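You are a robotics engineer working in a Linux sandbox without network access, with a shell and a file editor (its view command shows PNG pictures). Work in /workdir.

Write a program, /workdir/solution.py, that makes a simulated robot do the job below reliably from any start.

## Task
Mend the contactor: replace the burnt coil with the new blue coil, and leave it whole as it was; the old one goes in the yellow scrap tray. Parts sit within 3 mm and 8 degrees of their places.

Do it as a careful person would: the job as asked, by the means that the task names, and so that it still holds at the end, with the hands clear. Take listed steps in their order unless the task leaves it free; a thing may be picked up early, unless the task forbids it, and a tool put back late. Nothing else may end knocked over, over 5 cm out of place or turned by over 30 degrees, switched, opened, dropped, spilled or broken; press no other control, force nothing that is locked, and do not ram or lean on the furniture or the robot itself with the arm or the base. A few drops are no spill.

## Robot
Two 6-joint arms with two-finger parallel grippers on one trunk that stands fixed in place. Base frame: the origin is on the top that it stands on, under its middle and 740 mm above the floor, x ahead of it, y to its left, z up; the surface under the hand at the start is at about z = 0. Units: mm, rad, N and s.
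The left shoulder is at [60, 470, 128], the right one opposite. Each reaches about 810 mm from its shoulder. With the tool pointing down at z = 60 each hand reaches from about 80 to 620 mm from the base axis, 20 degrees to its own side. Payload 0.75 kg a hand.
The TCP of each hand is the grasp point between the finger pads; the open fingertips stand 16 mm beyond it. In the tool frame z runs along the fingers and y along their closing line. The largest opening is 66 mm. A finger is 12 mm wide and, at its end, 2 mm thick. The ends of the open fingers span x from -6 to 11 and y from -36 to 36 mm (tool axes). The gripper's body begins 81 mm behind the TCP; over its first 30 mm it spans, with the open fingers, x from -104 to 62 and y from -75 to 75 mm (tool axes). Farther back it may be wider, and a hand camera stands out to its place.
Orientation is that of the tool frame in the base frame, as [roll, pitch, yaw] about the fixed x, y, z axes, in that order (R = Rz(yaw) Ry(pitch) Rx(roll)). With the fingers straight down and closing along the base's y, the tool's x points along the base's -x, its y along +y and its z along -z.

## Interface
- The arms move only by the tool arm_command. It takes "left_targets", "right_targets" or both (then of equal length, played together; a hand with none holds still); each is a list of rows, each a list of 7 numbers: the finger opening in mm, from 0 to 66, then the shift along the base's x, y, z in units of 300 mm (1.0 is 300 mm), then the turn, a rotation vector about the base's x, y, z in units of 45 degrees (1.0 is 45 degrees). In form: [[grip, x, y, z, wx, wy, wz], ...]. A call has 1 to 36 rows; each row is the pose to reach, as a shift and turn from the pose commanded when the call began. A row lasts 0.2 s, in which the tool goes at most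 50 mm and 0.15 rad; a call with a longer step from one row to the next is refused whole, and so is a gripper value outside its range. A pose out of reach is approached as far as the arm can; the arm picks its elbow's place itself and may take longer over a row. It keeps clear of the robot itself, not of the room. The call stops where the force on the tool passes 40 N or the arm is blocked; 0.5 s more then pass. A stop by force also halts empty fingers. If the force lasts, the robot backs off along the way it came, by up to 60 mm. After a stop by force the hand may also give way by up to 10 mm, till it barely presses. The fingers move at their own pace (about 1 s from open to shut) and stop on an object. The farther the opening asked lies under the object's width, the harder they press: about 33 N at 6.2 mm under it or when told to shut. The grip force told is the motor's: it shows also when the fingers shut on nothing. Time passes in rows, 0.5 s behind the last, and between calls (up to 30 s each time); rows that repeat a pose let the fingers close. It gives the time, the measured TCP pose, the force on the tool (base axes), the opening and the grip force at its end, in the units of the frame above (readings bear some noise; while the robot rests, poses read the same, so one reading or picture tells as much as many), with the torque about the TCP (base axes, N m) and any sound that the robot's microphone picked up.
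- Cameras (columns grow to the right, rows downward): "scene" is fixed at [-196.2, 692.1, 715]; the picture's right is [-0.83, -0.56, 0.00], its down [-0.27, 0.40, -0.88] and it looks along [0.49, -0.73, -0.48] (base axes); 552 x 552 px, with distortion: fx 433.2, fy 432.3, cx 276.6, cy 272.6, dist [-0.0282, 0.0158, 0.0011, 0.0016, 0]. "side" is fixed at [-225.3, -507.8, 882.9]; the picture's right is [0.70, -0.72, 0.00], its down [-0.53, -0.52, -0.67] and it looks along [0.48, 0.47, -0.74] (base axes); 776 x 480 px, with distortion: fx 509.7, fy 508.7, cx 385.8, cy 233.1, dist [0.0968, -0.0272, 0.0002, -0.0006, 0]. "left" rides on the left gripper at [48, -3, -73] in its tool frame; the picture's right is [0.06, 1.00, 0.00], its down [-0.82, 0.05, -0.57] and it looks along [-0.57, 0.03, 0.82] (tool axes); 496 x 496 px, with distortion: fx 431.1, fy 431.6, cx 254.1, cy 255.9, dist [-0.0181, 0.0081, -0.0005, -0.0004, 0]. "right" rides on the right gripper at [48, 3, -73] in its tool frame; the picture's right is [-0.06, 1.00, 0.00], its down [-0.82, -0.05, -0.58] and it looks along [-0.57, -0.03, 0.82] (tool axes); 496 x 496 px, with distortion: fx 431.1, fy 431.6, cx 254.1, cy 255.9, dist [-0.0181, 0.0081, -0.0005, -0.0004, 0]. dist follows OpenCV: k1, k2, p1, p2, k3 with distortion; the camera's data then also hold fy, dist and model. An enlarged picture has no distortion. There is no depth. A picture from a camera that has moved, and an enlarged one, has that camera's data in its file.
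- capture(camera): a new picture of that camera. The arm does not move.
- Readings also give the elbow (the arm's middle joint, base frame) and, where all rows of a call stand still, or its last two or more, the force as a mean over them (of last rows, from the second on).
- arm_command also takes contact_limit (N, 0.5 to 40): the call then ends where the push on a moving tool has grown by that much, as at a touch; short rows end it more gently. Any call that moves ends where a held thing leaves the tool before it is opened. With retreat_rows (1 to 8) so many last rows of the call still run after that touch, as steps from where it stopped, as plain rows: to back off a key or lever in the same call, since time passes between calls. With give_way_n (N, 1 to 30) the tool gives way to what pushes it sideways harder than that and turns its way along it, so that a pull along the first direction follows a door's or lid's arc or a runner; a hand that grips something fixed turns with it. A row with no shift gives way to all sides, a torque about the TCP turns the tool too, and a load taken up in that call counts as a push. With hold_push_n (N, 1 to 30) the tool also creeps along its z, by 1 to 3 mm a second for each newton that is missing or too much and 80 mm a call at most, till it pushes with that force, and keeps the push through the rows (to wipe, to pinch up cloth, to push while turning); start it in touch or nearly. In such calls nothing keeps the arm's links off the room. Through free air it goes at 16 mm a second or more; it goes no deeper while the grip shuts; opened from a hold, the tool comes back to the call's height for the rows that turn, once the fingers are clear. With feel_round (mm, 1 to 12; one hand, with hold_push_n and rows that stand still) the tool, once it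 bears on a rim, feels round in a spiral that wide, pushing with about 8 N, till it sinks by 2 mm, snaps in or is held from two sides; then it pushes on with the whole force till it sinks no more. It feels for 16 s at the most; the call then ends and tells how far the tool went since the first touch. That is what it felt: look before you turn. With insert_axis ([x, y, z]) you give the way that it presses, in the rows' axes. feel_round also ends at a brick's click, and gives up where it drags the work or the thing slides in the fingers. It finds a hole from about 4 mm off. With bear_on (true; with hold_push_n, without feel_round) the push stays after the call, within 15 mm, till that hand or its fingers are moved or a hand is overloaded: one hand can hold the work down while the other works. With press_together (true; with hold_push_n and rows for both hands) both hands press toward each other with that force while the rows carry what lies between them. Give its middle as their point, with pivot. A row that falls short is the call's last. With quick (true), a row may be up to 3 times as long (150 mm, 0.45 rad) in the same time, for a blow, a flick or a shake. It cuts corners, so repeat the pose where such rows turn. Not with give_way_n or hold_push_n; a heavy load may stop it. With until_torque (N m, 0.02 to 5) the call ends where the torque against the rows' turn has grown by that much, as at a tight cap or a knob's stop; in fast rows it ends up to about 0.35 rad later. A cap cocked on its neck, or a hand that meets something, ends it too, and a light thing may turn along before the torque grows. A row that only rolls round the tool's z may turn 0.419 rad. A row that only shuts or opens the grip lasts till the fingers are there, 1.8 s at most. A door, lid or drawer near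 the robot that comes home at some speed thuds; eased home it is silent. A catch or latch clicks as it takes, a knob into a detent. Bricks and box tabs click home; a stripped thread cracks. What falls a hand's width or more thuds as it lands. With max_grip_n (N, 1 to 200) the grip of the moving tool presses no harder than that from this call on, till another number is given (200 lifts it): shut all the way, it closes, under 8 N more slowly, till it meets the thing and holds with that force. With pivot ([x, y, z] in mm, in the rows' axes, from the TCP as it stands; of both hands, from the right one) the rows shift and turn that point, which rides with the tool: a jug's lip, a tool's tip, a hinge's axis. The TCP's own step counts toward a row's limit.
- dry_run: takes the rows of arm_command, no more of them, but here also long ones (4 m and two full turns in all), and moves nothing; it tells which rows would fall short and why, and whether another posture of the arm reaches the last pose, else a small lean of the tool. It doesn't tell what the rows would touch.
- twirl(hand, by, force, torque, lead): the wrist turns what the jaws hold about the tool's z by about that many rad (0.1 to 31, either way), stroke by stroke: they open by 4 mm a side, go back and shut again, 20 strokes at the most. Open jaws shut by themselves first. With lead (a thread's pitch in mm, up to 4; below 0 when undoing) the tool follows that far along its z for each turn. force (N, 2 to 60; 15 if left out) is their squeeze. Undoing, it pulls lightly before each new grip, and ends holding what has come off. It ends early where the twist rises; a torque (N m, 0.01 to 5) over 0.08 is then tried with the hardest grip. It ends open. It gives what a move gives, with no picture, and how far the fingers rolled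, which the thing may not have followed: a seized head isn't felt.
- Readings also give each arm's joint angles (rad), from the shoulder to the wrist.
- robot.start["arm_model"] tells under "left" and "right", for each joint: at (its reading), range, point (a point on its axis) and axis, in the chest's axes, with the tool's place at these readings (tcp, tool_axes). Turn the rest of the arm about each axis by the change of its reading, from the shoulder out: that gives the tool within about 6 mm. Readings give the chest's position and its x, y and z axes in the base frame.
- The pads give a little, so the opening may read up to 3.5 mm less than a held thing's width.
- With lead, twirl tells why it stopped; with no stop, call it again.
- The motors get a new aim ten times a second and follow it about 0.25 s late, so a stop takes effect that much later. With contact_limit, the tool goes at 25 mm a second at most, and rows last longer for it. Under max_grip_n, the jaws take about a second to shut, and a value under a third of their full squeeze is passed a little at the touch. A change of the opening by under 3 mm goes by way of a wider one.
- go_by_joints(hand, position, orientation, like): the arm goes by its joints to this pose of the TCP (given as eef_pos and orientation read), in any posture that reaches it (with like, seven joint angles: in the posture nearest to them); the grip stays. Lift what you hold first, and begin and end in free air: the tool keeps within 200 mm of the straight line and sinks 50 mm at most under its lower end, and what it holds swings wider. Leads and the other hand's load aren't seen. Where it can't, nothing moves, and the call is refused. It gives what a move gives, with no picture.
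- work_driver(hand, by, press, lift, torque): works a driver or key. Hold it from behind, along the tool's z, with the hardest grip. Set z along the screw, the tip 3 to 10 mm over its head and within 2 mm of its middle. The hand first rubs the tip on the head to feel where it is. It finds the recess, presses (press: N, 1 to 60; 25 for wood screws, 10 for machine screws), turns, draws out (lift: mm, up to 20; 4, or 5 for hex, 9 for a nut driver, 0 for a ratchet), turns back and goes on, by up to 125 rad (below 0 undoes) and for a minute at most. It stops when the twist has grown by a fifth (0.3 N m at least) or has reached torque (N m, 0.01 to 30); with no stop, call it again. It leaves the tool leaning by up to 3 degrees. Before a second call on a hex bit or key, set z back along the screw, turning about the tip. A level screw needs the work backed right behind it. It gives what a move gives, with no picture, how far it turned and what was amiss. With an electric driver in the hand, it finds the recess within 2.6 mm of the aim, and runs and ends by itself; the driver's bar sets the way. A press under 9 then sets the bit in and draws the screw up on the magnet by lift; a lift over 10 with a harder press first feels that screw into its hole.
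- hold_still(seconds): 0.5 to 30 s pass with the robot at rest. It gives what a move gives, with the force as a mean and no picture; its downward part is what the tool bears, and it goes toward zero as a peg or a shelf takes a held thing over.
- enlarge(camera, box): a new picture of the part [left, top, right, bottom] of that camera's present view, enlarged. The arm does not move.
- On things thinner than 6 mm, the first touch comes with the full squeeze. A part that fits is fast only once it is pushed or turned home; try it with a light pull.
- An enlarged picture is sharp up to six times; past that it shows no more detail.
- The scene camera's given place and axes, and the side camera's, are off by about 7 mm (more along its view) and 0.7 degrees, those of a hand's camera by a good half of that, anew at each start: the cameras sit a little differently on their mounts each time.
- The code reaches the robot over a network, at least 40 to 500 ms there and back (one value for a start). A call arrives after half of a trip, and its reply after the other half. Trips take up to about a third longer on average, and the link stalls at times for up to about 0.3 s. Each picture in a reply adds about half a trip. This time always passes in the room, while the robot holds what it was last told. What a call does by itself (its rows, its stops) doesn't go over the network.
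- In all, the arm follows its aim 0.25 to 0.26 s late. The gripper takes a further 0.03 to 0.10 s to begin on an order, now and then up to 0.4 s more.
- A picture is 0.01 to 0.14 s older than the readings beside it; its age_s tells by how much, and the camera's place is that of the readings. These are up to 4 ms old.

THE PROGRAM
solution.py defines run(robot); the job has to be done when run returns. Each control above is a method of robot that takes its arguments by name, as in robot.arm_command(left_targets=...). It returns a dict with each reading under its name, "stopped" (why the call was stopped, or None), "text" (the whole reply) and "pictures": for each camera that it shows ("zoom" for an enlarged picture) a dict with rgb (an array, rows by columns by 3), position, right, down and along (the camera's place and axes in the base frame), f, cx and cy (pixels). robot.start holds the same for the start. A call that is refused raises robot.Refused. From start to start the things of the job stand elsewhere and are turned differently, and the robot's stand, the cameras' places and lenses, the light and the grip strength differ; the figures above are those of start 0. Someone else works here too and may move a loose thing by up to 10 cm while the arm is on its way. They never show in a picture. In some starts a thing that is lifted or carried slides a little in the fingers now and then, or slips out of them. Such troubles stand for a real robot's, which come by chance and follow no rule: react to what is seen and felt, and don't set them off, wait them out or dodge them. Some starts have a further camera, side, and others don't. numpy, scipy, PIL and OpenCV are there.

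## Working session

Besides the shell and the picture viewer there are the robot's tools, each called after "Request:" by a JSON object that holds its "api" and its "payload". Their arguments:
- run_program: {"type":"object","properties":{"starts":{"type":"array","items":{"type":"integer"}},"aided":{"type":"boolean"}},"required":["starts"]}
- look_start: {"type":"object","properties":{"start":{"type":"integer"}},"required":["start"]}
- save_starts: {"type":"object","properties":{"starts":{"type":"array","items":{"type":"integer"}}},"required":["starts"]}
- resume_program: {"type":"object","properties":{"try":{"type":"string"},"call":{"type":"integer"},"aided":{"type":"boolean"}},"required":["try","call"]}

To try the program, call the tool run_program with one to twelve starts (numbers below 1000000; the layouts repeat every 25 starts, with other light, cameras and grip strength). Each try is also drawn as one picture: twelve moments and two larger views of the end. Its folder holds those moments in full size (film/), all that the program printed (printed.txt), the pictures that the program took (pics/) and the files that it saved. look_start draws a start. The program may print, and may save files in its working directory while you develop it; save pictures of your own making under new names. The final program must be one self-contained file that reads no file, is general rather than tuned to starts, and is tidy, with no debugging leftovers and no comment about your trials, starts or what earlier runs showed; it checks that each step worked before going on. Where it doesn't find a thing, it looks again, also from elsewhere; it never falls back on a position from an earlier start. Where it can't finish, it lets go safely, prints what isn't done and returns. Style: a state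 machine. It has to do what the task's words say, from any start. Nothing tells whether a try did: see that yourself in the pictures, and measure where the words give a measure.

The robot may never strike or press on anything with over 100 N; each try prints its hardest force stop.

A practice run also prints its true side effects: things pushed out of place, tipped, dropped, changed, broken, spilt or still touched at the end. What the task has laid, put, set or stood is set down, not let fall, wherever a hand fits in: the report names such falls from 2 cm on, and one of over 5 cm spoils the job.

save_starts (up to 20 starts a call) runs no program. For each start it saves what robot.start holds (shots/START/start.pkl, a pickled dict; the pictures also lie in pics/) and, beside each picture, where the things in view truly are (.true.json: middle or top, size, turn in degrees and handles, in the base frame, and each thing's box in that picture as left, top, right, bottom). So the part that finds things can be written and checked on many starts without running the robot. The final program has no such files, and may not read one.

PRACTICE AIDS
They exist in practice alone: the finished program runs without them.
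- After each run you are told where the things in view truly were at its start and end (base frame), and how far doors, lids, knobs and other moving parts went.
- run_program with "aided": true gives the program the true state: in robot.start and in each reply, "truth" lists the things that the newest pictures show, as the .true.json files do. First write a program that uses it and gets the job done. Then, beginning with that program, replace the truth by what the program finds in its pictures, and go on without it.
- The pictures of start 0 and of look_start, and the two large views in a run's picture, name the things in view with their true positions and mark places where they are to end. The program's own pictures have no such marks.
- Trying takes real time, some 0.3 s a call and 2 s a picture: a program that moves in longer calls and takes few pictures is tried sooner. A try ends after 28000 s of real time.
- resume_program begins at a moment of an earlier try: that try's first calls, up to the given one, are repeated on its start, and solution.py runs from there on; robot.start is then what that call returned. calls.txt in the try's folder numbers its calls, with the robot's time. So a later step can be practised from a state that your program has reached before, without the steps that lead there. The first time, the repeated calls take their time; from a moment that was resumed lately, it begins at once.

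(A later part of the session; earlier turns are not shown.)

```bash
cd /workdir && cat src/d_arm.py src/e_room.py
```

```text
# ---------------------------------------------------------------- the arms

OPEN = 66.0
DOWN = frame(np.diag([1.0, -1.0, -1.0]))
JOINTS = [0, 1, 3, 4, 5, 6]
UPPER_ARM, FOREARM, HAND = 306.0, 300.0, 200.0
PLAY = np.array([0.0015, 0.008, 0.005, 0.002, 0.002, 0.002])    # half the dead band of each joint
PLAIN_POSTURE = [0, 0, 0, 1.5, 0, 1.5, 0]
JOINT_ERROR = np.array([1.0, 1.0, 1.2, 1.8, 2.5, 4.0]) * DEG


class Setback(Exception):
    """Something did not go as planned; the step is to be taken up again."""


def heading_of(tool):
    """The way that a downward hand's camera looks."""
    return math.atan2(-tool[1, 0], -tool[0, 0])


def downward(x, y, z, heading):
    return level(x, y, z, heading + math.pi) @ DOWN


def points_down(tool):
    return tool[2, 2] < -0.6


class Arm:
    """One arm with its camera. It learns from its pictures how far its readings are off.

    The filter's state: six joint offsets, a pose error that drifts as the arm moves, and the
    x, y and yaw of the contactor.
    """

    def __init__(self, robot, side):
        self.robot, self.side, self.reply = robot, side, robot.start
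        self.model = robot.start['arm_model'][side]
        self.chest = np.array(robot.start['chest position'], float)
        self.shoulder = self.chest + self.model['point'][1]
        self.drift = spread(1.0, 0.25 * DEG)
        self.state = np.zeros(15)
        self.cov = np.diag(np.r_[JOINT_ERROR ** 2, np.diag(self.drift), np.zeros(3)])
        self.slack = np.zeros(6)
        self.grip = OPEN
        self.sounds = ''
        self.load = None        # the part in the fingers
        self.hold = None        # its pose in the tool frame
        self.mount, self.mount_known = None, False
        self.view_of(robot.start['pictures'][side])

    # ---- readings

    def reading(self, name):
        return self.reply[f'{self.side}_{name}']

    @property
    def read_pose(self):
        return frame(Rotation.from_euler('xyz', self.reading('orientation')).as_matrix(), self.reading('eef_pos'))

    def jacobian(self):
        moved, columns = np.eye(4), []
        for joint in JOINTS:
            point, axis = apply(moved, self.model['point'][joint]), moved[:3, :3] @ self.model['axis'][joint]
            columns.append(np.r_[np.cross(axis, self.reading('eef_pos') - self.chest - point), axis])
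            swing = turn(axis * (self.reading('joint angles')[joint] - self.model['at'][joint]))
            moved = frame(swing, point - swing @ point) @ moved
        return np.array(columns).T

    def effect(self):
        """How the filter's state shifts and turns the tool."""
        return np.hstack([self.jacobian(), np.eye(6), np.zeros((6, 3))])

    @property
    def pose(self):
        return nudge(self.read_pose, self.effect() @ self.state)

    # ---- seeing

    def look(self):
        return self.view_of(self.robot.capture(camera=self.side)['pictures'][self.side])

    def view_of(self, picture):
        view, opening = View(picture), self.reading('opening')
        if not self.mount_known and self.load is None:
            tool = self.read_pose
            arm = lever(tool[:3, 3] - view.eye)
            fingers = locate(view, finger_shape(opening), tool, arm @ spread(4, 0.25 * DEG) @ arm.T)
            self.mount_known = fingers.support > 0.85
            self.mount = inv(fingers.pose if fingers.good else tool) @ view.pose
        view.pose = self.pose @ self.mount
        view.hide_fingers(self.pose, opening)
        return view

    def sight(self, view, shape, pose, doubt, others=(), landmark=False, learn=True):
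        """Fits a thing that is at `pose` up to the covariance `doubt`; gives the fit or None."""
        seen = -lever(pose[:3, 3] - self.pose[:3, 3]) @ self.effect()
        seen[[0, 1, 5], [12, 13, 14]] = landmark
        expected = seen @ self.cov @ seen.T + doubt
        fit = locate(view, shape, pose, expected, others)
        surprise = gap(pose, fit.pose)
        if not fit.good or surprise @ np.linalg.solve(expected, surprise) > 50:
            return None
        if learn:
            gain = self.cov @ seen.T @ np.linalg.inv(expected)
            self.state += gain @ surprise
            self.cov -= gain @ (expected - fit.cov) @ gain.T
            fit.pose = self.pose @ self.mount @ inv(view.pose) @ fit.pose
            view.pose = self.pose @ self.mount
        return fit

    def set_landmark(self, pose, shift, angle):
        self.state[12:] = *pose[:2, 3], yaw_of(pose)
        self.cov[12:], self.cov[:, 12:] = 0, 0
        self.cov[12:, 12:] = np.diag([shift, shift, angle * DEG]) ** 2

    @property
    def landmark(self):
        return level(*self.state[12:14], 0, self.state[14])

    # ---- posture

    def wrist_roll(self, tool):
        away = tool[:2, 3] - self.shoulder[:2]
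        return wrap(math.atan2(away[1], away[0]) - heading_of(tool))

    def posture(self, tool):
        """How far the wrist is from the shoulder at this pose of the tool, and where the elbow is."""
        wrist = apply(tool, (0, 0, -HAND)) - self.shoulder
        reach, out = norm(wrist), norm(wrist[:2])
        rise = math.atan2(wrist[2], out) + math.acos(
            np.clip((UPPER_ARM ** 2 + reach ** 2 - FOREARM ** 2) / (2 * UPPER_ARM * reach), -1, 1))
        return reach, self.shoulder + UPPER_ARM * np.r_[wrist[:2] / out * math.cos(rise), math.sin(rise)]

    def line(self, start, end, pace):
        """Poses from start to end, turning the way that the wrist can."""
        swing = wrap(heading_of(end) - heading_of(start))
        swing += 2 * math.pi * round((self.wrist_roll(start) - self.wrist_roll(end) - swing) / (2 * math.pi))
        swing *= points_down(start) and points_down(end)
        rest = gap(start, nudge(end, [0, 0, 0, 0, 0, -swing]))
        count = math.ceil(max(norm(rest[:3]) / pace, (abs(swing) + norm(rest[3:])) / 0.125, 1))
        return [nudge(nudge(start, rest * share), [0, 0, 0, 0, 0, swing * share])
                for share in np.arange(1, count + 1) / count]

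    # ---- moving

    def command(self, steps, **options):
        """Runs rows, each a step from the commanded pose; gives why they were stopped, or None."""
        rows = [[float(value) for value in (self.grip, *step[:3] / 300, *step[3:] / (45 * DEG))] for step in steps]
        return self.take_in(self.robot.arm_command(**{f'{self.side}_targets': rows}, **options))

    def take_in(self, reply):
        """Notes the reply to a move; gives why that was stopped, or None."""
        before, self.reply = self.read_pose, reply
        self.sounds += ''.join(line for line in self.reply['text'].splitlines() if line.startswith('heard'))
        moved = gap(before, self.read_pose)
        kept = np.ones(15)
        kept[6:12] = 0.98 * math.exp(-norm(moved[:3]) / 300 - norm(moved[3:]) / 2)
        self.state *= kept
        self.cov *= np.outer(kept, kept)
        self.cov[6:12, 6:12] += (1 - kept[6] ** 2) * self.drift
        if self.load and self.reading('opening') < self.load.width(inv(self.hold)) / 2:
            lost, self.load = self.load, None
            lost.pose, lost.flat = self.pose @ self.hold, False
            raise Setback(f'the {lost.name} slipped out of the fingers')
        return self.reply['stopped']

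    def follow(self, poses, **options):
        """Takes the tool through the poses, first taking up the slack of the joints that are to turn."""
        while poses:
            batch, poses = poses[:20], poses[20:]
            jacobian, error = self.jacobian(), self.effect() @ self.state
            steps = [gap(self.read_pose, nudge(pose, -error)) for pose in batch]
            first, last = np.linalg.solve(jacobian, np.array([steps[:3][-1], steps[-1] - ([0] + steps)[-2]]).T).T
            take_up = (PLAY * np.sign(first) - self.slack) * np.clip(abs(first) / 0.002 - 0.5, 0, 1)
            self.slack = np.clip(self.slack + take_up + last * min(len(steps) - 1, 3), -PLAY, PLAY)
            stopped = self.command(paced([step + jacobian @ take_up for step in steps]), **options)
            if stopped:
                return stopped
        return None

    def go(self, poses):
        stopped = self.follow(poses)
        if stopped:
            raise Setback(f'the {self.side} arm was stopped: {stopped}')

    def move(self, target, pace):
        self.go(self.line(self.pose, target, pace))

    def swing(self, target):
        """Goes by the joints to a pose that asks for quite another posture."""
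        stopped = self.take_in(self.robot.go_by_joints(
            hand=self.side, position=target[:3, 3].tolist(), like=PLAIN_POSTURE,
            orientation=Rotation.from_matrix(target[:3, :3]).as_euler('xyz').tolist()))
        if stopped:
            raise Setback(f'the {self.side} arm was stopped: {stopped}')

    def reach(self, target):
        """Goes through free air to any pose; to one that points sideways with the camera on top at first."""
        if not points_down(target):
            along = target[:3, 2]
            top = unit(UP - along * along[2])
            self.swing(frame(np.c_[top, np.cross(along, top), along], target[:3, 3]))
        self.move(target, 25)

    def settle(self, target, tolerance=1.5, tries=3):
        for _ in range(tries):
            if miss(self.pose, target) < tolerance:
                break
            self.move(target, 12)

    def press(self, force, seconds, over=None, **options):
        """Lets the tool sink for so long, bearing on what it meets with this force; it may slide over to a pose."""
        rows, options = round(seconds / 0.2), dict(options, hold_push_n=force, insert_axis=[0, 0, -1])
        if over is None:
            self.command([np.zeros(6)] * rows, **options)
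        else:
            self.follow([raised(over, self.pose[2, 3] - over[2, 3] - 1)] * rows, **options)

    def set_fingers(self, opening):
        self.grip = opening
        self.command([np.zeros(6)] * 2)

    def let_go(self, opening=OPEN):
        """Opens the fingers and draws them off."""
        if self.load:
            self.load.pose, self.load = self.pose @ self.hold, None
        self.set_fingers(opening)
        self.move(backed(self.pose, 32), 8)
        if opening != OPEN:
            self.set_fingers(OPEN)


def paced(steps):
    """The steps, with more put between wherever one row would be too long."""
    rows, last = [], np.zeros(6)
    for step in steps:
        change = gap(nudge(np.eye(4), last), nudge(np.eye(4), step))
        count = math.ceil(max(norm(change[:3]) / 48, norm(change[3:]) / 0.145, 1))
        rows += [last + (step - last) * (index + 1) / count for index in range(count)]
        last = step
    return rows


# ---------------------------------------------------------------- room to move

HOUSING = np.array([150.0, 100.0, 86.0])
BODY = np.array([56.0, 38.0])       # half sizes of the contactor without its base plate
CRUISE = 46.0               # at this height fingers and load pass over what lies on the bench
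LONGEST_REACH = 588.0
WALL_GAP = 485.0            # how far to the contactor's right the side wall lets the elbow go
MAST_RADIUS = 45.0
MEETING = np.array([200.0, 0.0, 225.0])     # where one hand passes a part to the other
LEAFLET_WIDTH, LEAFLET_HEIGHT, LEAFLET_LEAN = 420.0, 265.0, 0.5
# The corners of the gripper's body and camera, and the fingertips, in the tool frame.
BULK = np.array([(x, side * y, z) for side in (-1, 1) for x, y, z in (
    (-104, 25, -81), (-30, 75, -81), (30, 75, -81), (66, 18, -62), (40, 18, -55), (5, 38, 10))])


def clearance(tool, opening, solids):
    """How near the gripper comes to any of the solids, given as (shape, pose)."""
    points = apply(tool, gripper_shape(opening).points)
    return min(shape.distance(pose, points) for shape, pose in solids)


class Room:
    """What is known of the free bench, the leaflet and the contactor, and the routes that follow."""

    def __init__(self):
        self.housing = None
        self.top = 102.0
        self.leaflet = None     # a pose on its foot line, x pointing behind it
        self.ends = (-LEAFLET_WIDTH, LEAFLET_WIDTH)
        self.bare = np.zeros(MAP.shape[:2], bool)

    def is_bare(self, points):
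        cells = np.round((points[..., :2] - MAP[0, 0]) / CELL).astype(int)
        inside = np.clip(cells, 0, np.array(self.bare.shape) - 1)
        return self.bare[inside[..., 0], inside[..., 1]] & (inside == cells).all(-1)

    def chart(self, view):
        """Enters the bare bench that a view shows."""
        bench, seen = view.from_above(view.kinds()['bench'], 0)
        bench = cv2.medianBlur(np.uint8(bench > 0.5), 3) > 0
        slant = np.linalg.norm(MAP - view.eye[:2], axis=2) / view.eye[2]
        self.bare |= bench & seen & (slant < 1.5)
        if self.leaflet is not None:
            self.ends = [self.leaflet_end(side) for side in (-1, 1)]

    def leaflet_end(self, side):
        """Where, along the leaflet's foot line, bare bench begins behind it."""
        for along in side * np.arange(0, LEAFLET_WIDTH, 5.0):
            if self.is_bare(apply(self.leaflet, [(30, along, 0), (30, along + side * 10, 0)])).all():
                break
        return along

    def open_places(self, half, yaw, taken):
        """For each map cell, the room round a rectangle laid there; `taken` lists (pose, half sizes)."""
        free = cv2.morphologyEx(np.uint8(self.bare), cv2.MORPH_CLOSE, np.ones((3, 3)))
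        for pose, extent in taken:
            free[outside(MAP, pose, extent) < 0] = 0
        fits = cv2.erode(free, np.uint8(stencil(half, yaw) <= 0), borderValue=0)
        return cv2.distanceTransform(fits, cv2.DIST_L2, 3) * CELL

    def find_leaflet(self, view):
        """Looks for a long straight line where the bench ends at something wide and pale."""
        bench, seen = view.from_above(view.kinds()['bench'], 0)
        bench, other = (bench > 0.5) & seen, (bench <= 0.5) & seen
        rows = int(60 / CELL)
        foot = bench[:-rows - 1] & np.lib.stride_tricks.sliding_window_view(other[1:], rows, 0)[:-1].all(2)
        points = MAP[:-rows - 1][foot]
        points = points[points[:, 0] > self.housing[0, 3] + HOUSING[1] / 2]
        best = points[:0]
        for yaw in np.arange(-35, 36) * DEG:
            depth = points @ (math.cos(yaw), math.sin(yaw))
            near = abs(depth - depth[:, None]) < 1.5 * CELL
            if len(points) and near.sum(1).max() > len(best):
                best, facing = points[near[near.sum(1).argmax()]], yaw
        if len(best) * CELL > 90:
            self.leaflet = level(*best.mean(0), 0, facing)
        return self.leaflet is not None

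    def leaflet_gaps(self, points):
        """How far each point is from the leaflet."""
        if self.leaflet is None:
            return np.full(points.shape[:-1], np.inf)
        behind, along, up = np.moveaxis(apply(inv(self.leaflet), points), -1, 0)
        return np.max([LEAFLET_LEAN * up - behind, self.ends[0] - along, along - self.ends[1], up - LEAFLET_HEIGHT], 0)

    def margins(self, arm, tool):
        """For each limit on a pose of the tool: the room to spare, and the way that gives more."""
        bulk = apply(tool, BULK)
        reach, elbow = arm.posture(tool)
        outward = np.r_[unit(tool[:2, 3] - arm.shoulder[:2]), 0]
        wall = arm.shoulder[1] - 35 if self.housing is None else self.housing[1, 3] - WALL_GAP
        return [(LONGEST_REACH - reach, -outward),
                (elbow[1] - wall if arm.side == 'right' else arm.shoulder[1] + 60 - elbow[1], outward),
                (norm(tool[:2, 3] - arm.shoulder[:2]) - 170, outward),
                (self.leaflet_gaps(bulk).min() - 15, np.array([-1, 0, 0])),
                (np.linalg.norm(bulk[:, :2], axis=1).min() - MAST_RADIUS, np.r_[unit(tool[:2, 3]), 0])]

    def margin(self, arm, tool, beside_housing=True):
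        spare = [room for room, _ in self.margins(arm, tool)] + [150 * (2.9 - abs(arm.wrist_roll(tool)))]
        if beside_housing and self.housing is not None:
            bulk = apply(tool, BULK)
            spare.append(np.maximum(outside(bulk, self.housing, BODY), bulk[:, 2] - self.top).min() - 6)
        return min(spare)

    def margin_to_work(self, arm, tool, beside_housing=True):
        """The room to spare at a pose and just over it."""
        return min(self.margin(arm, tool, beside_housing), self.margin(arm, raised(tool, 35), False))

    def eased(self, arm, tool):
        """The pose, shifted sideways as far as its limits ask."""
        for _ in range(30):
            spare, way = min(self.margins(arm, tool), key=lambda limit: limit[0])
            if spare >= 0:
                break
            tool = nudge(tool, np.r_[way * min(1 - spare, 10), 0, 0, 0])
        return tool

    def aloft(self, arm, tool):
        """The pose, raised until the hand and its load pass over everything near."""
        points = apply(tool, np.vstack([BULK, [(5, side * 40, FINGERTIP) for side in (-1, 0, 1)]]))
        if arm.load:
            points = np.vstack([points, apply(tool @ arm.hold, box_corners(arm.load.size))])
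        floor = self.top + 15
        if self.housing is not None:
            floor = np.maximum(CRUISE, floor - 1.2 * np.maximum(outside(points, self.housing, BODY) - 25, 0))
        return raised(tool, max((floor - points[:, 2]).max(), 0))

    def station(self, arm):
        """A pose in free air, from which the hand can swing up to meet the other."""
        side = np.sign(arm.shoulder[1])
        return downward(MEETING[0], side * 260, MEETING[2] + 15, -side)

    def travel(self, arm, target):
        """Takes the tool to the target, or as little over it as is safe to move at."""
        if not points_down(arm.pose):
            arm.move(backed(arm.pose, 70), 20)
            arm.swing(self.station(arm))
        end = self.aloft(arm, self.eased(arm, self.aloft(arm, target)))
        for _ in range(3):
            start = self.aloft(arm, arm.pose)
            if start[2, 3] > arm.pose[2, 3] + 4:
                arm.go([self.eased(arm, pose) for pose in arm.line(arm.pose, start, 12)])
            route = [self.aloft(arm, self.eased(arm, self.aloft(arm, pose)))
                     for pose in arm.line(arm.pose, end, 22 if arm.load else 32)]
            arm.go(route + [end])
            if miss(arm.pose, end) < 25:
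                break
        arm.settle(end, 6, 2)

    def viewpoint(self, arm, point, height, slant):
        """A pose with the camera `height` over a point and that point `slant` ahead of the vertical, or None."""
        best, least = None, np.inf
        for heading in heading_of(arm.pose) + np.arange(-6, 6) * 30 * DEG:
            back = (height * math.tan(slant) - arm.mount[0, 3]) * np.array([math.cos(heading), math.sin(heading)])
            ideal = self.aloft(arm, downward(*point[:2] - back, point[2] + height + arm.mount[2, 3], heading))
            tool = self.eased(arm, ideal)
            shift = norm(tool[:3, 3] - ideal[:3, 3])
            cost = shift + 12 * abs(arm.wrist_roll(tool) - arm.wrist_roll(arm.pose))
            if shift < 0.4 * height and self.margin(arm, tool) > -1 and cost < least:
                best, least = tool, cost
        return best
```

```bash
cd /workdir && sed -n 1,330p src/f_job.py
```

```text
# ---------------------------------------------------------------- the job

HALF_TURN = level(yaw=math.pi)
OVERTURN = frame(turn([math.pi, 0, 0]))
STAND_OFF = frame(pos=(30, 0, -65))         # from a grasp to where the camera has the part in full view
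TRAY_FLOOR = 4.0
NARROW = 12.0               # by so much the fingers open beyond a part where there is little room
SURVEY_POINTS = ((250, -70), (380, -300), (200, -290), (80, -190), (150, 10), (380, -90), (260, 100), (110, 130),
                 (260, -400), (380, 100), (200, 240))
MOST_SETBACKS = 10


class Thing:
    """A loose thing. Heights: `seat` and `entry` of its foot in the contactor, `grip` of the TCP over its foot."""

    def __init__(self, name, shape, size, kind, seat=None, entry=None, grip=None):
        self.name, self.shape, self.size, self.kind = name, shape, np.array(size, float), kind
        self.seat, self.entry, self.grip = seat, entry, grip
        self.to_middle = frame(pos=(0, 0, self.size[2] / 2))
        self.pose = None
        self.flat = True        # false while it may lie any way round, or on top of something

    def doubt(self, shift, angle):
        if self.flat:
            return spread([shift, shift, 0.6], np.array([0.3, 0.3, angle]) * DEG)
        return spread(shift, angle * DEG)

    def width(self, approach):
        return self.size[abs(approach[:3, 1]).argmax()]

    def approach(self, down=-UP, across=(0, -1, 0), lean=0, shift=0, shallower=0):
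        """The pose, in this thing's frame, of a tool that comes from a direction and closes along an axis."""
        across = np.array(across, float)
        along = turn(across * lean * DEG) @ unit(down - (down @ across) * across)
        depth = self.size[2] / 2 - self.grip - abs(lean) / 12 - shallower
        return self.to_middle @ frame(np.c_[np.cross(across, along), across, along]) @ frame(pos=(shift - 3, 0, depth))

    def approaches(self, down):
        """All ways to take it from about this direction, as (cost, approach), the plainest first."""
        ways, steps = [], (0, -12, 12, -24, 24)
        for axis in np.flatnonzero((self.size < OPEN - 8) & (abs(down) < 0.75)):
            for side, lean, shift, shallower in itertools.product((-1, 1), steps, steps, (0, 4)):
                approach = self.approach(down, side * np.eye(3)[axis], lean, shift, shallower)
                if abs(shift) < abs(approach[:3, 0]) @ self.size / 2 - 10:
                    cost = 0.6 * (abs(lean) + abs(shift)) + 2 * shallower + 8 * (axis != 1)
                    ways.append((cost + 60 * (not from_top(approach)) + 40 * (approach[2, 0] < -0.6), approach))
        return sorted(ways, key=lambda way: way[0])


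def from_top(approach):
    """Whether a part that is taken this way can be stood on its foot."""
    return approach[2, 2] < -math.cos(32 * DEG)


class State(Enum):
    SURVEY = auto()
    AIM = auto()
    FIND = auto()
    GRASP = auto()
    LIFT = auto()
    OFFER = auto()
    RELEASE = auto()
    PARK = auto()
    SCRAP = auto()
    FIT = auto()
    CHECK = auto()
    RECOVER = auto()
    FINISH = auto()
    GIVE_UP = auto()
    END = auto()


class Job:
    def __init__(self, robot):
        self.robot = robot
        self.left, self.right = Arm(robot, 'left'), Arm(robot, 'right')
        self.room = Room()
        self.housing, self.bench = housing_shape(), (bench_shape(), level())
        self.cover = Thing('arc cover', cover_shape(), (112, 54, 24), 'pale', 78, 85.2, 22)
        self.armature = Thing('armature', armature_shape(), (101, 32, 24), 'red', 60, 75.5, 22)
        self.retainer = Thing('retainer', retainer_shape(), (52, 36, 9), 'pale', 46, 55, 18)
        self.burnt = Thing('burnt coil', coil_shape('burnt', 'steel'), (50, 44, 26), 'dark', 20, 55, 28.5)
        self.new = Thing('new coil', coil_shape('blue', 'brass'), (50, 44, 26), 'blue', 20, 55, 28.5)
        self.tray = Thing('scrap tray', tray_shape(), (130, 110, 30), 'yellow')
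        self.stack = [self.burnt, self.retainer, self.armature, self.cover]
        self.things = self.stack + [self.new, self.tray]
        self.steps = [(self.cover, State.PARK), (self.armature, State.PARK), (self.retainer, State.PARK),
                      (self.burnt, State.SCRAP), (self.new, State.FIT), (self.retainer, State.FIT),
                      (self.armature, State.FIT), (self.cover, State.FIT)]
        self.hand = self.right
        self.approach = None    # the pose of the tool in the frame of the part that it is to take
        self.blocked = []       # places at which a part did not get down to the bench
        self.setbacks = 0
        self.surveyed = False

    @property
    def part(self):
        return self.steps[0][0]

    @property
    def goal(self):
        return self.steps[0][1]

    @property
    def other(self):
        return self.left if self.hand is self.right else self.right

    def run(self):
        handlers = {State.SURVEY: self.survey, State.AIM: self.aim, State.FIND: self.find, State.GRASP: self.grasp,
                    State.LIFT: self.lift, State.OFFER: self.offer, State.RELEASE: self.release,
                    State.PARK: self.park, State.SCRAP: self.scrap, State.FIT: self.fit, State.CHECK: self.check,
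                    State.RECOVER: self.recover, State.FINISH: self.finish, State.GIVE_UP: self.give_up}
        state = State.SURVEY
        while state is not State.END:
            try:
                state = handlers[state]()
            except (Setback, self.robot.Refused) as setback:
                print(f'{state.name}: {setback}')
                self.setbacks += 1
                if state is State.GIVE_UP:
                    return
                state = State.RECOVER if self.setbacks <= MOST_SETBACKS else State.GIVE_UP

    # ---- looking

    def seat(self, part):
        return raised(self.room.housing, part.seat)

    def seated(self, but=None):
        return [(part.shape, self.seat(part)) for part in self.stack if part is not but]

    def loose(self, but=None):
        skipped = self.stack + [but, self.left.load, self.right.load]
        return [thing for thing in self.things if thing not in skipped and thing.pose is not None]

    def scene(self, but=None):
        """The contactor and what lies about, as (shape, pose)."""
        loose = [(thing.shape, thing.pose) for thing in self.loose(but)]
        return [(self.housing, self.room.housing)] + self.seated(but) + loose

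    def on_contactor(self, pose):
        return pose[2, 3] > 10 and outside(pose[:3, 3], self.room.housing, BODY) < 0

    def look(self, arm):
        """A picture from a hand's camera. It measures how the load is held and recalibrates on the contactor."""
        view = arm.look()
        if arm.load:
            self.measure_hold(arm, view)
            view.hide_box(arm.pose @ arm.hold, arm.load.size)
        if norm(view.eye - arm.landmark[:3, 3]) < 420:
            arm.sight(view, self.housing, arm.landmark, spread(0.2, 0.05 * DEG), self.seated(), True)
        if arm is self.right:
            self.room.housing = arm.landmark
            self.room.chart(view)
        return view

    def measure_hold(self, arm, view):
        tool = arm.pose
        for shift, angle in (([2, 0.7, 3], [1, 3, 1]), ([6, 1, 7], [2, 10, 2])):
            doubt = spread(shift, np.array(angle) * DEG, tool[:3, :3])
            fit = locate(view, arm.load.shape, tool @ arm.hold, doubt, self.scene())
            if fit.good:
                arm.hold = inv(tool) @ fit.pose
                return

    def see(self, arm, view, thing, shift, angle):
        """Measures a thing near where it was last; tells whether it is there."""
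        prior = thing.pose
        if thing in self.stack:
            prior, shift, angle = self.seat(thing), 1.2, 1.5
        fit = arm.sight(view, thing.shape, prior, thing.doubt(shift, angle), self.scene(thing))
        if fit:
            thing.pose = on_level(fit.pose, prior[2, 3]) if thing.flat else fit.pose
        return fit is not None

    def on_bench(self, points):
        return (self.room.leaflet_gaps(points) > 0) & (outside(points, self.room.housing, BODY) > 4)

    def guesses(self, view, thing):
        """Poses at which a view may show a thing: flat on the bench, or however it fell."""
        if thing.flat:
            turns = (0, math.pi / 2)[:1 + (thing.size[0] < 1.3 * thing.size[1])]
            return [guess @ level(yaw=yaw) for guess in patches(view, thing.kind, thing.size, 0)
                    if self.on_bench(guess[:3, 3]) for yaw in turns]
        floors = [(0, self.on_bench(np.dstack([MAP, 0 * MAP[..., 0]])))]
        floors += [(height, outside(MAP, self.room.housing, BODY) < 0) for height in (self.new.entry, HOUSING[2])]
        floors += [(other.size[2], outside(MAP, other.pose, other.size[:2] / 2) < 0) for other in self.loose(thing)]
        points = spots(view, thing.kind, thing.size, floors, thing.pose[:3, 3])
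        fallen_back = [raised(self.room.housing, height) for height in np.arange(thing.seat, thing.entry + 6, 5)]
        return fallen_back + tumbles(view, thing.kind, thing.shape, thing.size, points)

    def likely(self, view, thing, fit):
        """Whether a fit is well borne out, has the thing's colour, and rests on something."""
        points = apply(fit.pose, thing.shape.points)
        space = min(shape.distance(pose, points) for shape, pose in self.scene(thing) + [self.bench])
        return (fit.support > 0.7 and fit.count > 0.45 * len(Edges(view, thing.shape, fit.pose).points)
                and (thing.flat or -4 < space < 8) and view.share(thing.kind, fit.pose, thing.size) > 0.3)

    def spot(self, arm, view, thing):
        """Finds a thing anywhere in a view; tells whether it did."""
        doubt = thing.doubt(5, 6 if thing.flat else 10)
        if not thing.flat:
            hide_known(view, self.scene(thing))
        fits = [arm.sight(view, thing.shape, guess, doubt, self.scene(thing), learn=False)
                for guess in self.guesses(view, thing)]
        fits = [fit for fit in fits if fit and self.likely(view, thing, fit)]
        if not fits:
            return False
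        pose = max(fits, key=lambda fit: fit.count * (fit.support - 0.6)).pose
        if thing in (self.retainer, self.burnt) and pose[2, 2] < 0:     # these may lie either side up
            pose = pose @ thing.to_middle @ OVERTURN @ inv(thing.to_middle)
        if thing.pose is not None and pose[:3, 0] @ thing.pose[:3, 0] < 0:
            pose = pose @ HALF_TURN
        thing.pose = on_level(pose, 0) if thing.flat else pose
        return True

    def use(self, arm):
        """Makes this the working hand, and gets the other out of its way."""
        if arm is not self.hand:
            self.rest(self.hand)
        self.hand = arm

    def rest(self, arm):
        self.room.travel(arm, downward(arm.shoulder[0] + 250, 0.85 * arm.shoulder[1], 230, 0))

    def overlook(self, point, height=290):
        """A view of a point on the bench from whichever hand gets there, or None."""
        for arm in (self.right, self.left):
            pose = self.room.viewpoint(arm, np.r_[point, 0], height, 24 * DEG)
            if pose is not None:
                self.use(arm)
                self.room.travel(arm, pose)
                return self.look(arm)
        return None

    def leads(self, thing):
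        """Points of the bench worth a look: where the thing was, where fixed cameras hint, and all over."""
        last = [] if thing.pose is None else [thing.pose[:2, 3]]
        yield from last * 2
        for camera in [name for name in ('scene', 'side') if name in self.robot.start['pictures']]:
            view = View(self.robot.capture(camera=camera)['pictures'][camera])
            for guess in patches(view, thing.kind, thing.size, 0, 2):
                if self.room.leaflet_gaps(guess[:3, 3]) > -20:
                    yield guess[:2, 3]
        yield from sorted(SURVEY_POINTS, key=lambda point: sum(norm(point - place) for place in last))

    def search(self, thing):
        for count, point in enumerate(self.leads(thing)):
            view = self.overlook(point, 290 if count else 220)
            if view and self.spot(self.hand, view, thing):
                return
        raise Setback(f'cannot find the {thing.name}')

    def find_contactor(self):
        arm, whole = self.right, self.housing
        for part in self.stack:
            whole = whole.joined(part.shape, part.seat)
        for point in SURVEY_POINTS:
            pose = self.room.viewpoint(arm, np.r_[point, 50], 270, 26 * DEG)
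            if pose is None:
                continue
            self.room.travel(arm, pose)
            view = arm.look()
            for guess in patches(view, 'pale', self.cover.size, self.cover.seat, 5):
                facing = guess[:2, 0] @ (arm.shoulder[:2] - guess[:2, 3]) > 0
                arm.set_landmark(guess if facing else guess @ HALF_TURN, 15, 8)
                if arm.sight(view, whole, arm.landmark, spread(0.2, 0.05 * DEG), (), True):
                    self.room.housing = arm.landmark
                    return
        raise Setback('cannot find the contactor')

    # ---- planning

    def ease(self, part, pose, beside_housing=True):
        """The room that the right hand has to take a part from a pose and put it straight in."""
        ways = (pose, pose @ HALF_TURN)[:1 + (part is self.new)]
        return max(self.room.margin_to_work(self.right, way @ part.approach(), beside_housing) for way in ways)

    def handy(self, arm, approach):
        """Whether the part, taken this way, can go straight in. Only a coil may go in either way round."""
        along = abs(approach[0, 0]) if self.part in (self.new, self.burnt) else approach[0, 0]
        return arm is self.right and min(along, -approach[2, 2]) > math.cos(9 * DEG) and norm(approach[:2, 3]) < 8

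    def choose_grasp(self, part):
        """The hand and the approach that take a part with most ease."""
        if part in self.stack:
            return self.right, part.approach()
        solids, best, least = self.scene(part) + [self.bench], None, 200
        for cost, approach in part.approaches(-part.pose[2, :3]):
            if cost > least:
                break
            tool = part.pose @ approach
            cost += 8 * max(3 - clearance(tool, part.width(approach) + NARROW, solids), 0)
            for arm in (self.right, self.left):
                spare = self.room.margin_to_work(arm, tool, False)
                total = (cost + 25 * (not self.handy(arm, approach)) + 1.2 * abs(arm.wrist_roll(tool))
                         + 8 * max(-spare, 0) + 0.15 * max(25 - spare, 0))
                if total < least and spare > -14:
                    best, least = (arm, approach), total
        if best is None:
            raise Setback(f'no hand can reach the {part.name}')
        return best

    def choose_meeting(self, giver):
        """How the other hand is to take the giver's load from its top, and where the load is to be for that."""
        part, held = giver.load, inv(giver.hold)
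        solids = [(gripper_shape(part.width(held)), held)]
        approach = min(part.approaches(-UP), key=lambda way: way[0] - 5 * way[1][:3, 0] @ held[:3, 0]
                       + 8 * max(8 - clearance(way[1], OPEN, solids), 0))[1]
        across = np.array([0, -np.sign(giver.shoulder[1]), 0])
        rot = Rotation.align_vectors([across, -across - UP, UP],
                                     [held[:3, 2], approach[:3, 2], held[:3, 0] + approach[:3, 0]], [20, 1, 0.2])[0]
        steepness = -rot.apply(approach[:3, 2])[2]
        return approach, frame(rot.as_matrix(), MEETING + 100 * steepness * across) @ inv(part.to_middle)

    def places(self, part, rim):
        """Poses on bare bench with a rim round the part and the fingers, as (cost, pose), the cheapest first."""
        taken = self.blocked + [(self.room.housing, HOUSING[:2] / 2)]
        taken += [(thing.pose, np.maximum(thing.size[:2] / 2, (0, 42))) for thing in self.loose(part)]
        points, found = MAP[::4, ::4], []
        distance = np.linalg.norm(points - self.room.housing[:2, 3], axis=2)
        reached = np.linalg.norm(points - self.right.shoulder[:2], axis=2) < LONGEST_REACH - 15
        for swing in (0, -45, 45, 90):
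            yaw = yaw_of(self.room.housing) + swing * DEG
            room = self.room.open_places(np.array([part.size[0] / 2, 39]) + rim, yaw, taken)[::4, ::4]
            cost, usable = distance + abs(swing) - 3 * np.minimum(room, 12), reached & (room > 0)
            found += [(price, point, yaw) for price, point in zip(cost[usable], points[usable])]
        for price, point, yaw in sorted(found, key=lambda place: place[0]):
            yield price, level(*point, 0, yaw)
```

```bash
cd /workdir && sed -n 330,640p src/f_job.py
```

```text
    def choose_place(self, arm):
        """A place for the load, from where the right hand can take it up again with ease."""
        part, best, least = arm.load, None, np.inf
        for rim, needed in ((11, 3), (4, -2)):
            for cost, pose in self.places(part, rim):
                if cost > least or norm(pose[:2, 3] - arm.shoulder[:2]) > LONGEST_REACH:
                    continue
                again = self.ease(part, pose)
                for pose in (pose, pose @ HALF_TURN)[:1 + (part is self.new)]:
                    tool = pose @ inv(arm.hold)
                    spare = min(self.room.margin_to_work(arm, tool), again)
                    total = cost + 2 * max(20 - spare, 0) + 8 * abs(arm.wrist_roll(tool) - arm.wrist_roll(arm.pose))
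                    if spare > needed and total < least:
                        best, least = pose, total
            if best is not None:
                return best
        raise Setback(f'no bare place for the {part.name}')

    def choose_place_in_tray(self, arm):
        def ease(pose):
            tool = pose @ inv(arm.hold)
            return (min(self.room.margin_to_work(arm, tool), 15) - 0.4 * norm(pose[:2, 3] - self.tray.pose[:2, 3])
                    - 4 * abs(arm.wrist_roll(tool) - arm.wrist_roll(arm.pose)))
        return max((raised(self.tray.pose @ level(*shift, 0, yaw * DEG), TRAY_FLOOR)
                    for shift in itertools.product((-16, 0, 16), (-8, 0, 8)) for yaw in range(0, 360, 30)), key=ease)

    # ---- handling

    def align(self, arm, height, tolerance, tries):
        """Brings the load over the middle of the contactor, looking after each move."""
        for _ in range(tries):
            arm.move(raised(self.room.housing, height) @ inv(arm.hold), 10)
            self.look(arm)
            error = gap(arm.pose @ arm.hold, raised(self.room.housing, height))
            if max(norm(error[:2]), abs(error[2]) / 3, 40 * norm(error[3:])) < tolerance:
                return

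    def set_down(self, arm, place):
        """Lowers the load onto a flat place and lets go of it; tells whether it got down there."""
        arm.move(raised(place, 36) @ inv(arm.hold), 12)
        self.look(arm)
        arm.follow(arm.line(arm.pose, raised(place, 8) @ inv(arm.hold), 5), contact_limit=16)
        for _ in range(2):
            arm.press(3, 1.6)
            if (arm.pose @ arm.hold)[2, 3] > place[2, 3] + 5:
                self.look(arm)
            if (arm.pose @ arm.hold)[2, 3] < place[2, 3] + 5:
                part = arm.load
                arm.let_go(min(part.width(inv(arm.hold)) + NARROW + 2, OPEN))
                part.pose, part.flat = on_level(part.pose, place[2, 3]), True
                return True
        return False

    def depth_left(self, arm):
        self.look(arm)
        return (arm.pose @ arm.hold)[2, 3] - arm.load.seat

    def enter(self, arm):
        """Works the load past the rim at its entry; tells whether it is in."""
        part = arm.load
        rim = part.entry - part.seat - 2.5
        arm.move(raised(self.room.housing, part.entry - 5) @ inv(arm.hold), 5)
        for _ in range(4):
            if self.depth_left(arm) < rim:
                return tilt_of(arm.pose @ arm.hold) < 4 * DEG
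            arm.press(3, 1.2, self.seat(part) @ inv(arm.hold))
        if self.depth_left(arm) > rim and part.size[0] < 60:
            arm.press(8, 0.4, feel_round=4)
        return self.depth_left(arm) < rim

    def press_home(self, arm):
        """Presses the load down to its seat, where the cover has to snap in; tells whether it got there."""
        left = (arm.pose @ arm.hold)[2, 3] - arm.load.seat
        for force in (5, 10, 18):
            arm.press(force, 1.6 + max(left, 0) / 14)
            left = self.depth_left(arm)
            if left < 1.5 and (arm.load is not self.cover or 'snap' in arm.sounds):
                return True
        return False

    def restack(self, parts):
        self.stack = parts
        self.room.top = max([HOUSING[2]] + [part.seat + part.size[2] for part in parts])

    # ---- states

    def survey(self):
        """Finds the contactor, the leaflet behind it, the tray, the new coil and the free bench."""
        self.rest(self.left)
        self.find_contactor()
        middle = self.room.housing[:3, 3]
        self.room.travel(self.right, self.room.housing @ frame(pos=(110, 0, 185)) @ DOWN)
        self.look(self.right)
        for side in (0, -100, 60):
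            self.room.travel(self.right, downward(middle[0] - 40, middle[1] + side, 230, 0))
            if self.room.find_leaflet(self.look(self.right)):
                break
        self.left.set_landmark(self.room.housing, 2, 0.5)
        for point in SURVEY_POINTS[1:5]:
            view = self.overlook(point)
            for thing in (self.tray, self.new):
                if view and thing.pose is None:
                    self.spot(self.hand, view, thing)
        for thing in (self.tray, self.new):
            if thing.pose is None:
                self.search(thing)
        if self.ease(self.new, self.new.pose, False) < 3:
            self.steps.insert(0, (self.new, State.PARK))
        self.surveyed = True
        return State.AIM

    def aim(self):
        """Begins a step; measures the tray while the hand is still empty."""
        if not self.steps:
            return State.FINISH
        if self.goal is not State.SCRAP:
            return State.FIND
        for _ in range(3):
            view = self.overlook(self.tray.pose[:2, 3], 200)
            if view and self.see(self.hand, view, self.tray, 8, 4):
                return State.FIND
            if not (view and self.spot(self.hand, view, self.tray)):
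                self.search(self.tray)
        raise Setback('cannot get a close look at the tray')

    def find(self):
        """Brings a hand over the step's part and measures where that is."""
        part = self.part
        if part in self.stack:
            part.pose = self.seat(part)
        for _ in range(3):
            arm, self.approach = self.choose_grasp(part)
            self.use(arm)
            self.room.travel(arm, part.pose @ self.approach @ STAND_OFF)
            view = self.look(arm)
            if self.see(arm, view, part, 6, 5):
                return State.GRASP
            if part in self.stack:
                raise Setback(f'cannot make out the {part.name} in the contactor')
            if not self.spot(arm, view, part):
                self.search(part)
        raise Setback(f'cannot get a close look at the {part.name}')

    def grasp(self):
        arm, part, approach = self.hand, self.part, self.approach
        hover = FINGERTIP + 12 - apply(inv(approach), box_corners(part.size))[:, 2].min()
        tight = part not in self.stack and clearance(part.pose @ approach, OPEN, self.scene(part)) < 5
        if tight or not part.flat:
            arm.move(backed(part.pose @ approach, max(-(inv(part.pose @ approach) @ arm.pose)[2, 3], hover)), 15)
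        if tight:
            arm.set_fingers(min(part.width(approach) + NARROW, OPEN))
        for height, tolerance in ((hover, 3.0), (0, 1.6)):
            for _ in range(4):
                target = backed(part.pose @ approach, height)
                if height:
                    arm.move(target, 15)
                elif arm.follow(arm.line(arm.pose, target, 5), contact_limit=20):
                    raise Setback(f'the fingers met something at the {part.name}')
                arm.settle(target, tolerance, 2)
                if not self.see(arm, self.look(arm), part, 2, 2):
                    raise Setback(f'the {part.name} is no longer under the hand')
                if miss(arm.pose, backed(part.pose @ approach, height)) < tolerance + 0.6:
                    break
        arm.set_fingers(0)
        if abs(arm.reading('opening') + 1 - part.width(approach)) > 4:
            raise Setback(f'the fingers did not get the {part.name}')
        arm.load, arm.hold = part, inv(approach)
        arm.hold[[0, 2], 3] = (inv(arm.pose) @ part.pose)[[0, 2], 3]
        return State.RELEASE if self.other.load else State.LIFT

    def lift(self):
        arm, part = self.hand, self.part
        self.restack([other for other in self.stack if other is not part])
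        if self.on_contactor(part.pose):
            arm.move(raised(arm.pose, max(part.entry - part.pose[2, 3], 0) + 8), 4)
        else:
            arm.move(raised(arm.pose, 25), 6)
        self.look(arm)
        if part is self.new and arm.hold[0, 0] < 0:
            arm.hold = arm.hold @ HALF_TURN
        if not from_top(arm.hold):
            return State.OFFER
        ready = self.handy(arm, inv(arm.hold)) if self.goal is State.FIT else arm is self.right
        return self.goal if ready else State.PARK

    def offer(self):
        """Holds up a part that had fallen over, and brings the other hand to take it from its top."""
        giver, taker, part = self.hand, self.other, self.part
        self.approach, meeting = self.choose_meeting(giver)
        self.room.travel(giver, self.room.station(giver))
        giver.reach(meeting @ inv(giver.hold))
        self.look(giver)
        part.pose, self.hand = giver.pose @ giver.hold, taker
        ready = part.pose @ self.approach @ STAND_OFF
        self.room.travel(taker, self.room.station(taker))
        taker.reach(nudge(ready, [0, 90 * np.sign(taker.shoulder[1]), 0, 0, 0, 0]))
        taker.move(ready, 20)
        if not self.see(taker, self.look(taker), part, 8, 6):
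            raise Setback(f'cannot make out the {part.name} in the {giver.side} hand')
        return State.GRASP

    def release(self):
        """The hand that offered the part lets go of it."""
        self.other.let_go()
        self.rest(self.other)
        return State.PARK

    def park(self):
        arm, part = self.hand, self.part
        for _ in range(3):
            place = self.choose_place(arm)
            self.room.travel(arm, place @ inv(arm.hold))
            if self.set_down(arm, place):
                return State.CHECK if self.goal is State.PARK else State.AIM
            self.blocked.append((place, part.size[:2] / 2))
        raise Setback(f'something is in the way of the {part.name}')

    def scrap(self):
        arm, tray = self.hand, self.tray
        place = self.choose_place_in_tray(arm)
        self.room.travel(arm, raised(place, CRUISE) @ inv(arm.hold))
        if self.look(arm).overlap(tray.kind, tray.pose, tray.size) < 0.6:
            raise Setback('the tray is no longer under the hand')
        if not self.set_down(arm, place):
            raise Setback('the burnt coil does not get down into the tray')
        return State.CHECK

    def fit(self):
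        arm, part = self.hand, self.part
        self.room.travel(arm, self.seat(part) @ inv(arm.hold))
        self.look(arm)
        for _ in range(3):
            self.align(arm, part.entry + 18, 2.5, 2)
            self.align(arm, part.entry + 5, 1.0, 4)
            arm.sounds = ''
            if self.enter(arm) and self.press_home(arm):
                arm.let_go()
                part.flat = True
                self.restack(self.stack + [part])
                return State.CHECK
        raise Setback(f'the {part.name} does not go in')

    def check(self):
        """Looks whether the part is where the step was to bring it."""
        arm, part = self.hand, self.part
        over = downward(*part.pose[:2, 3], part.pose[2, 3] + part.size[2] + 65, heading_of(arm.pose))
        self.room.travel(arm, over @ frame(pos=(35, 0, 0)))
        view = self.look(arm)
        if not self.see(arm, view, part, 3, 3):
            self.restack([other for other in self.stack if other is not part])
            part.flat = False
            raise Setback(f'the {part.name} is not where it was put')
        if self.goal is State.FIT and norm(part.pose[:2, 3] - self.room.housing[:2, 3]) > 1.8:
            raise Setback(f'the {part.name} sits off its place')
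        view.hide_box(part.pose, part.size)
        if self.goal is State.SCRAP and view.overlap(self.tray.kind, self.tray.pose, self.tray.size) < 0.6:
            raise Setback('the burnt coil is not in the tray')
        self.steps.pop(0)
        self.setbacks = 0
        return State.AIM

    def recover(self):
        if not self.surveyed:
            return State.SURVEY
        if self.other.load:
            self.hand.let_go()
            self.hand = self.other
        self.rest(self.other)
        if self.hand.load:
            return State.PARK if from_top(self.hand.hold) else State.OFFER
        self.hand.let_go()
        if self.steps and self.part not in self.stack and (self.setbacks > 1 or not self.part.flat):
            self.part.flat = False
            self.search(self.part)
        return State.AIM

    def finish(self):
        self.rest(self.right)
        print('The contactor is mended and the burnt coil lies in the scrap tray.')
        return State.END

    def give_up(self):
        print('Not done: ' + ', '.join(f'{goal.name.lower()} the {part.name}' for part, goal in self.steps))
        if self.hand.load:
            for _ in range(2):
                self.hand.press(3, 6.0)
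        self.hand.let_go()
        self.rest(self.hand)
        return State.END


def run(robot):
    Job(robot).run()
```

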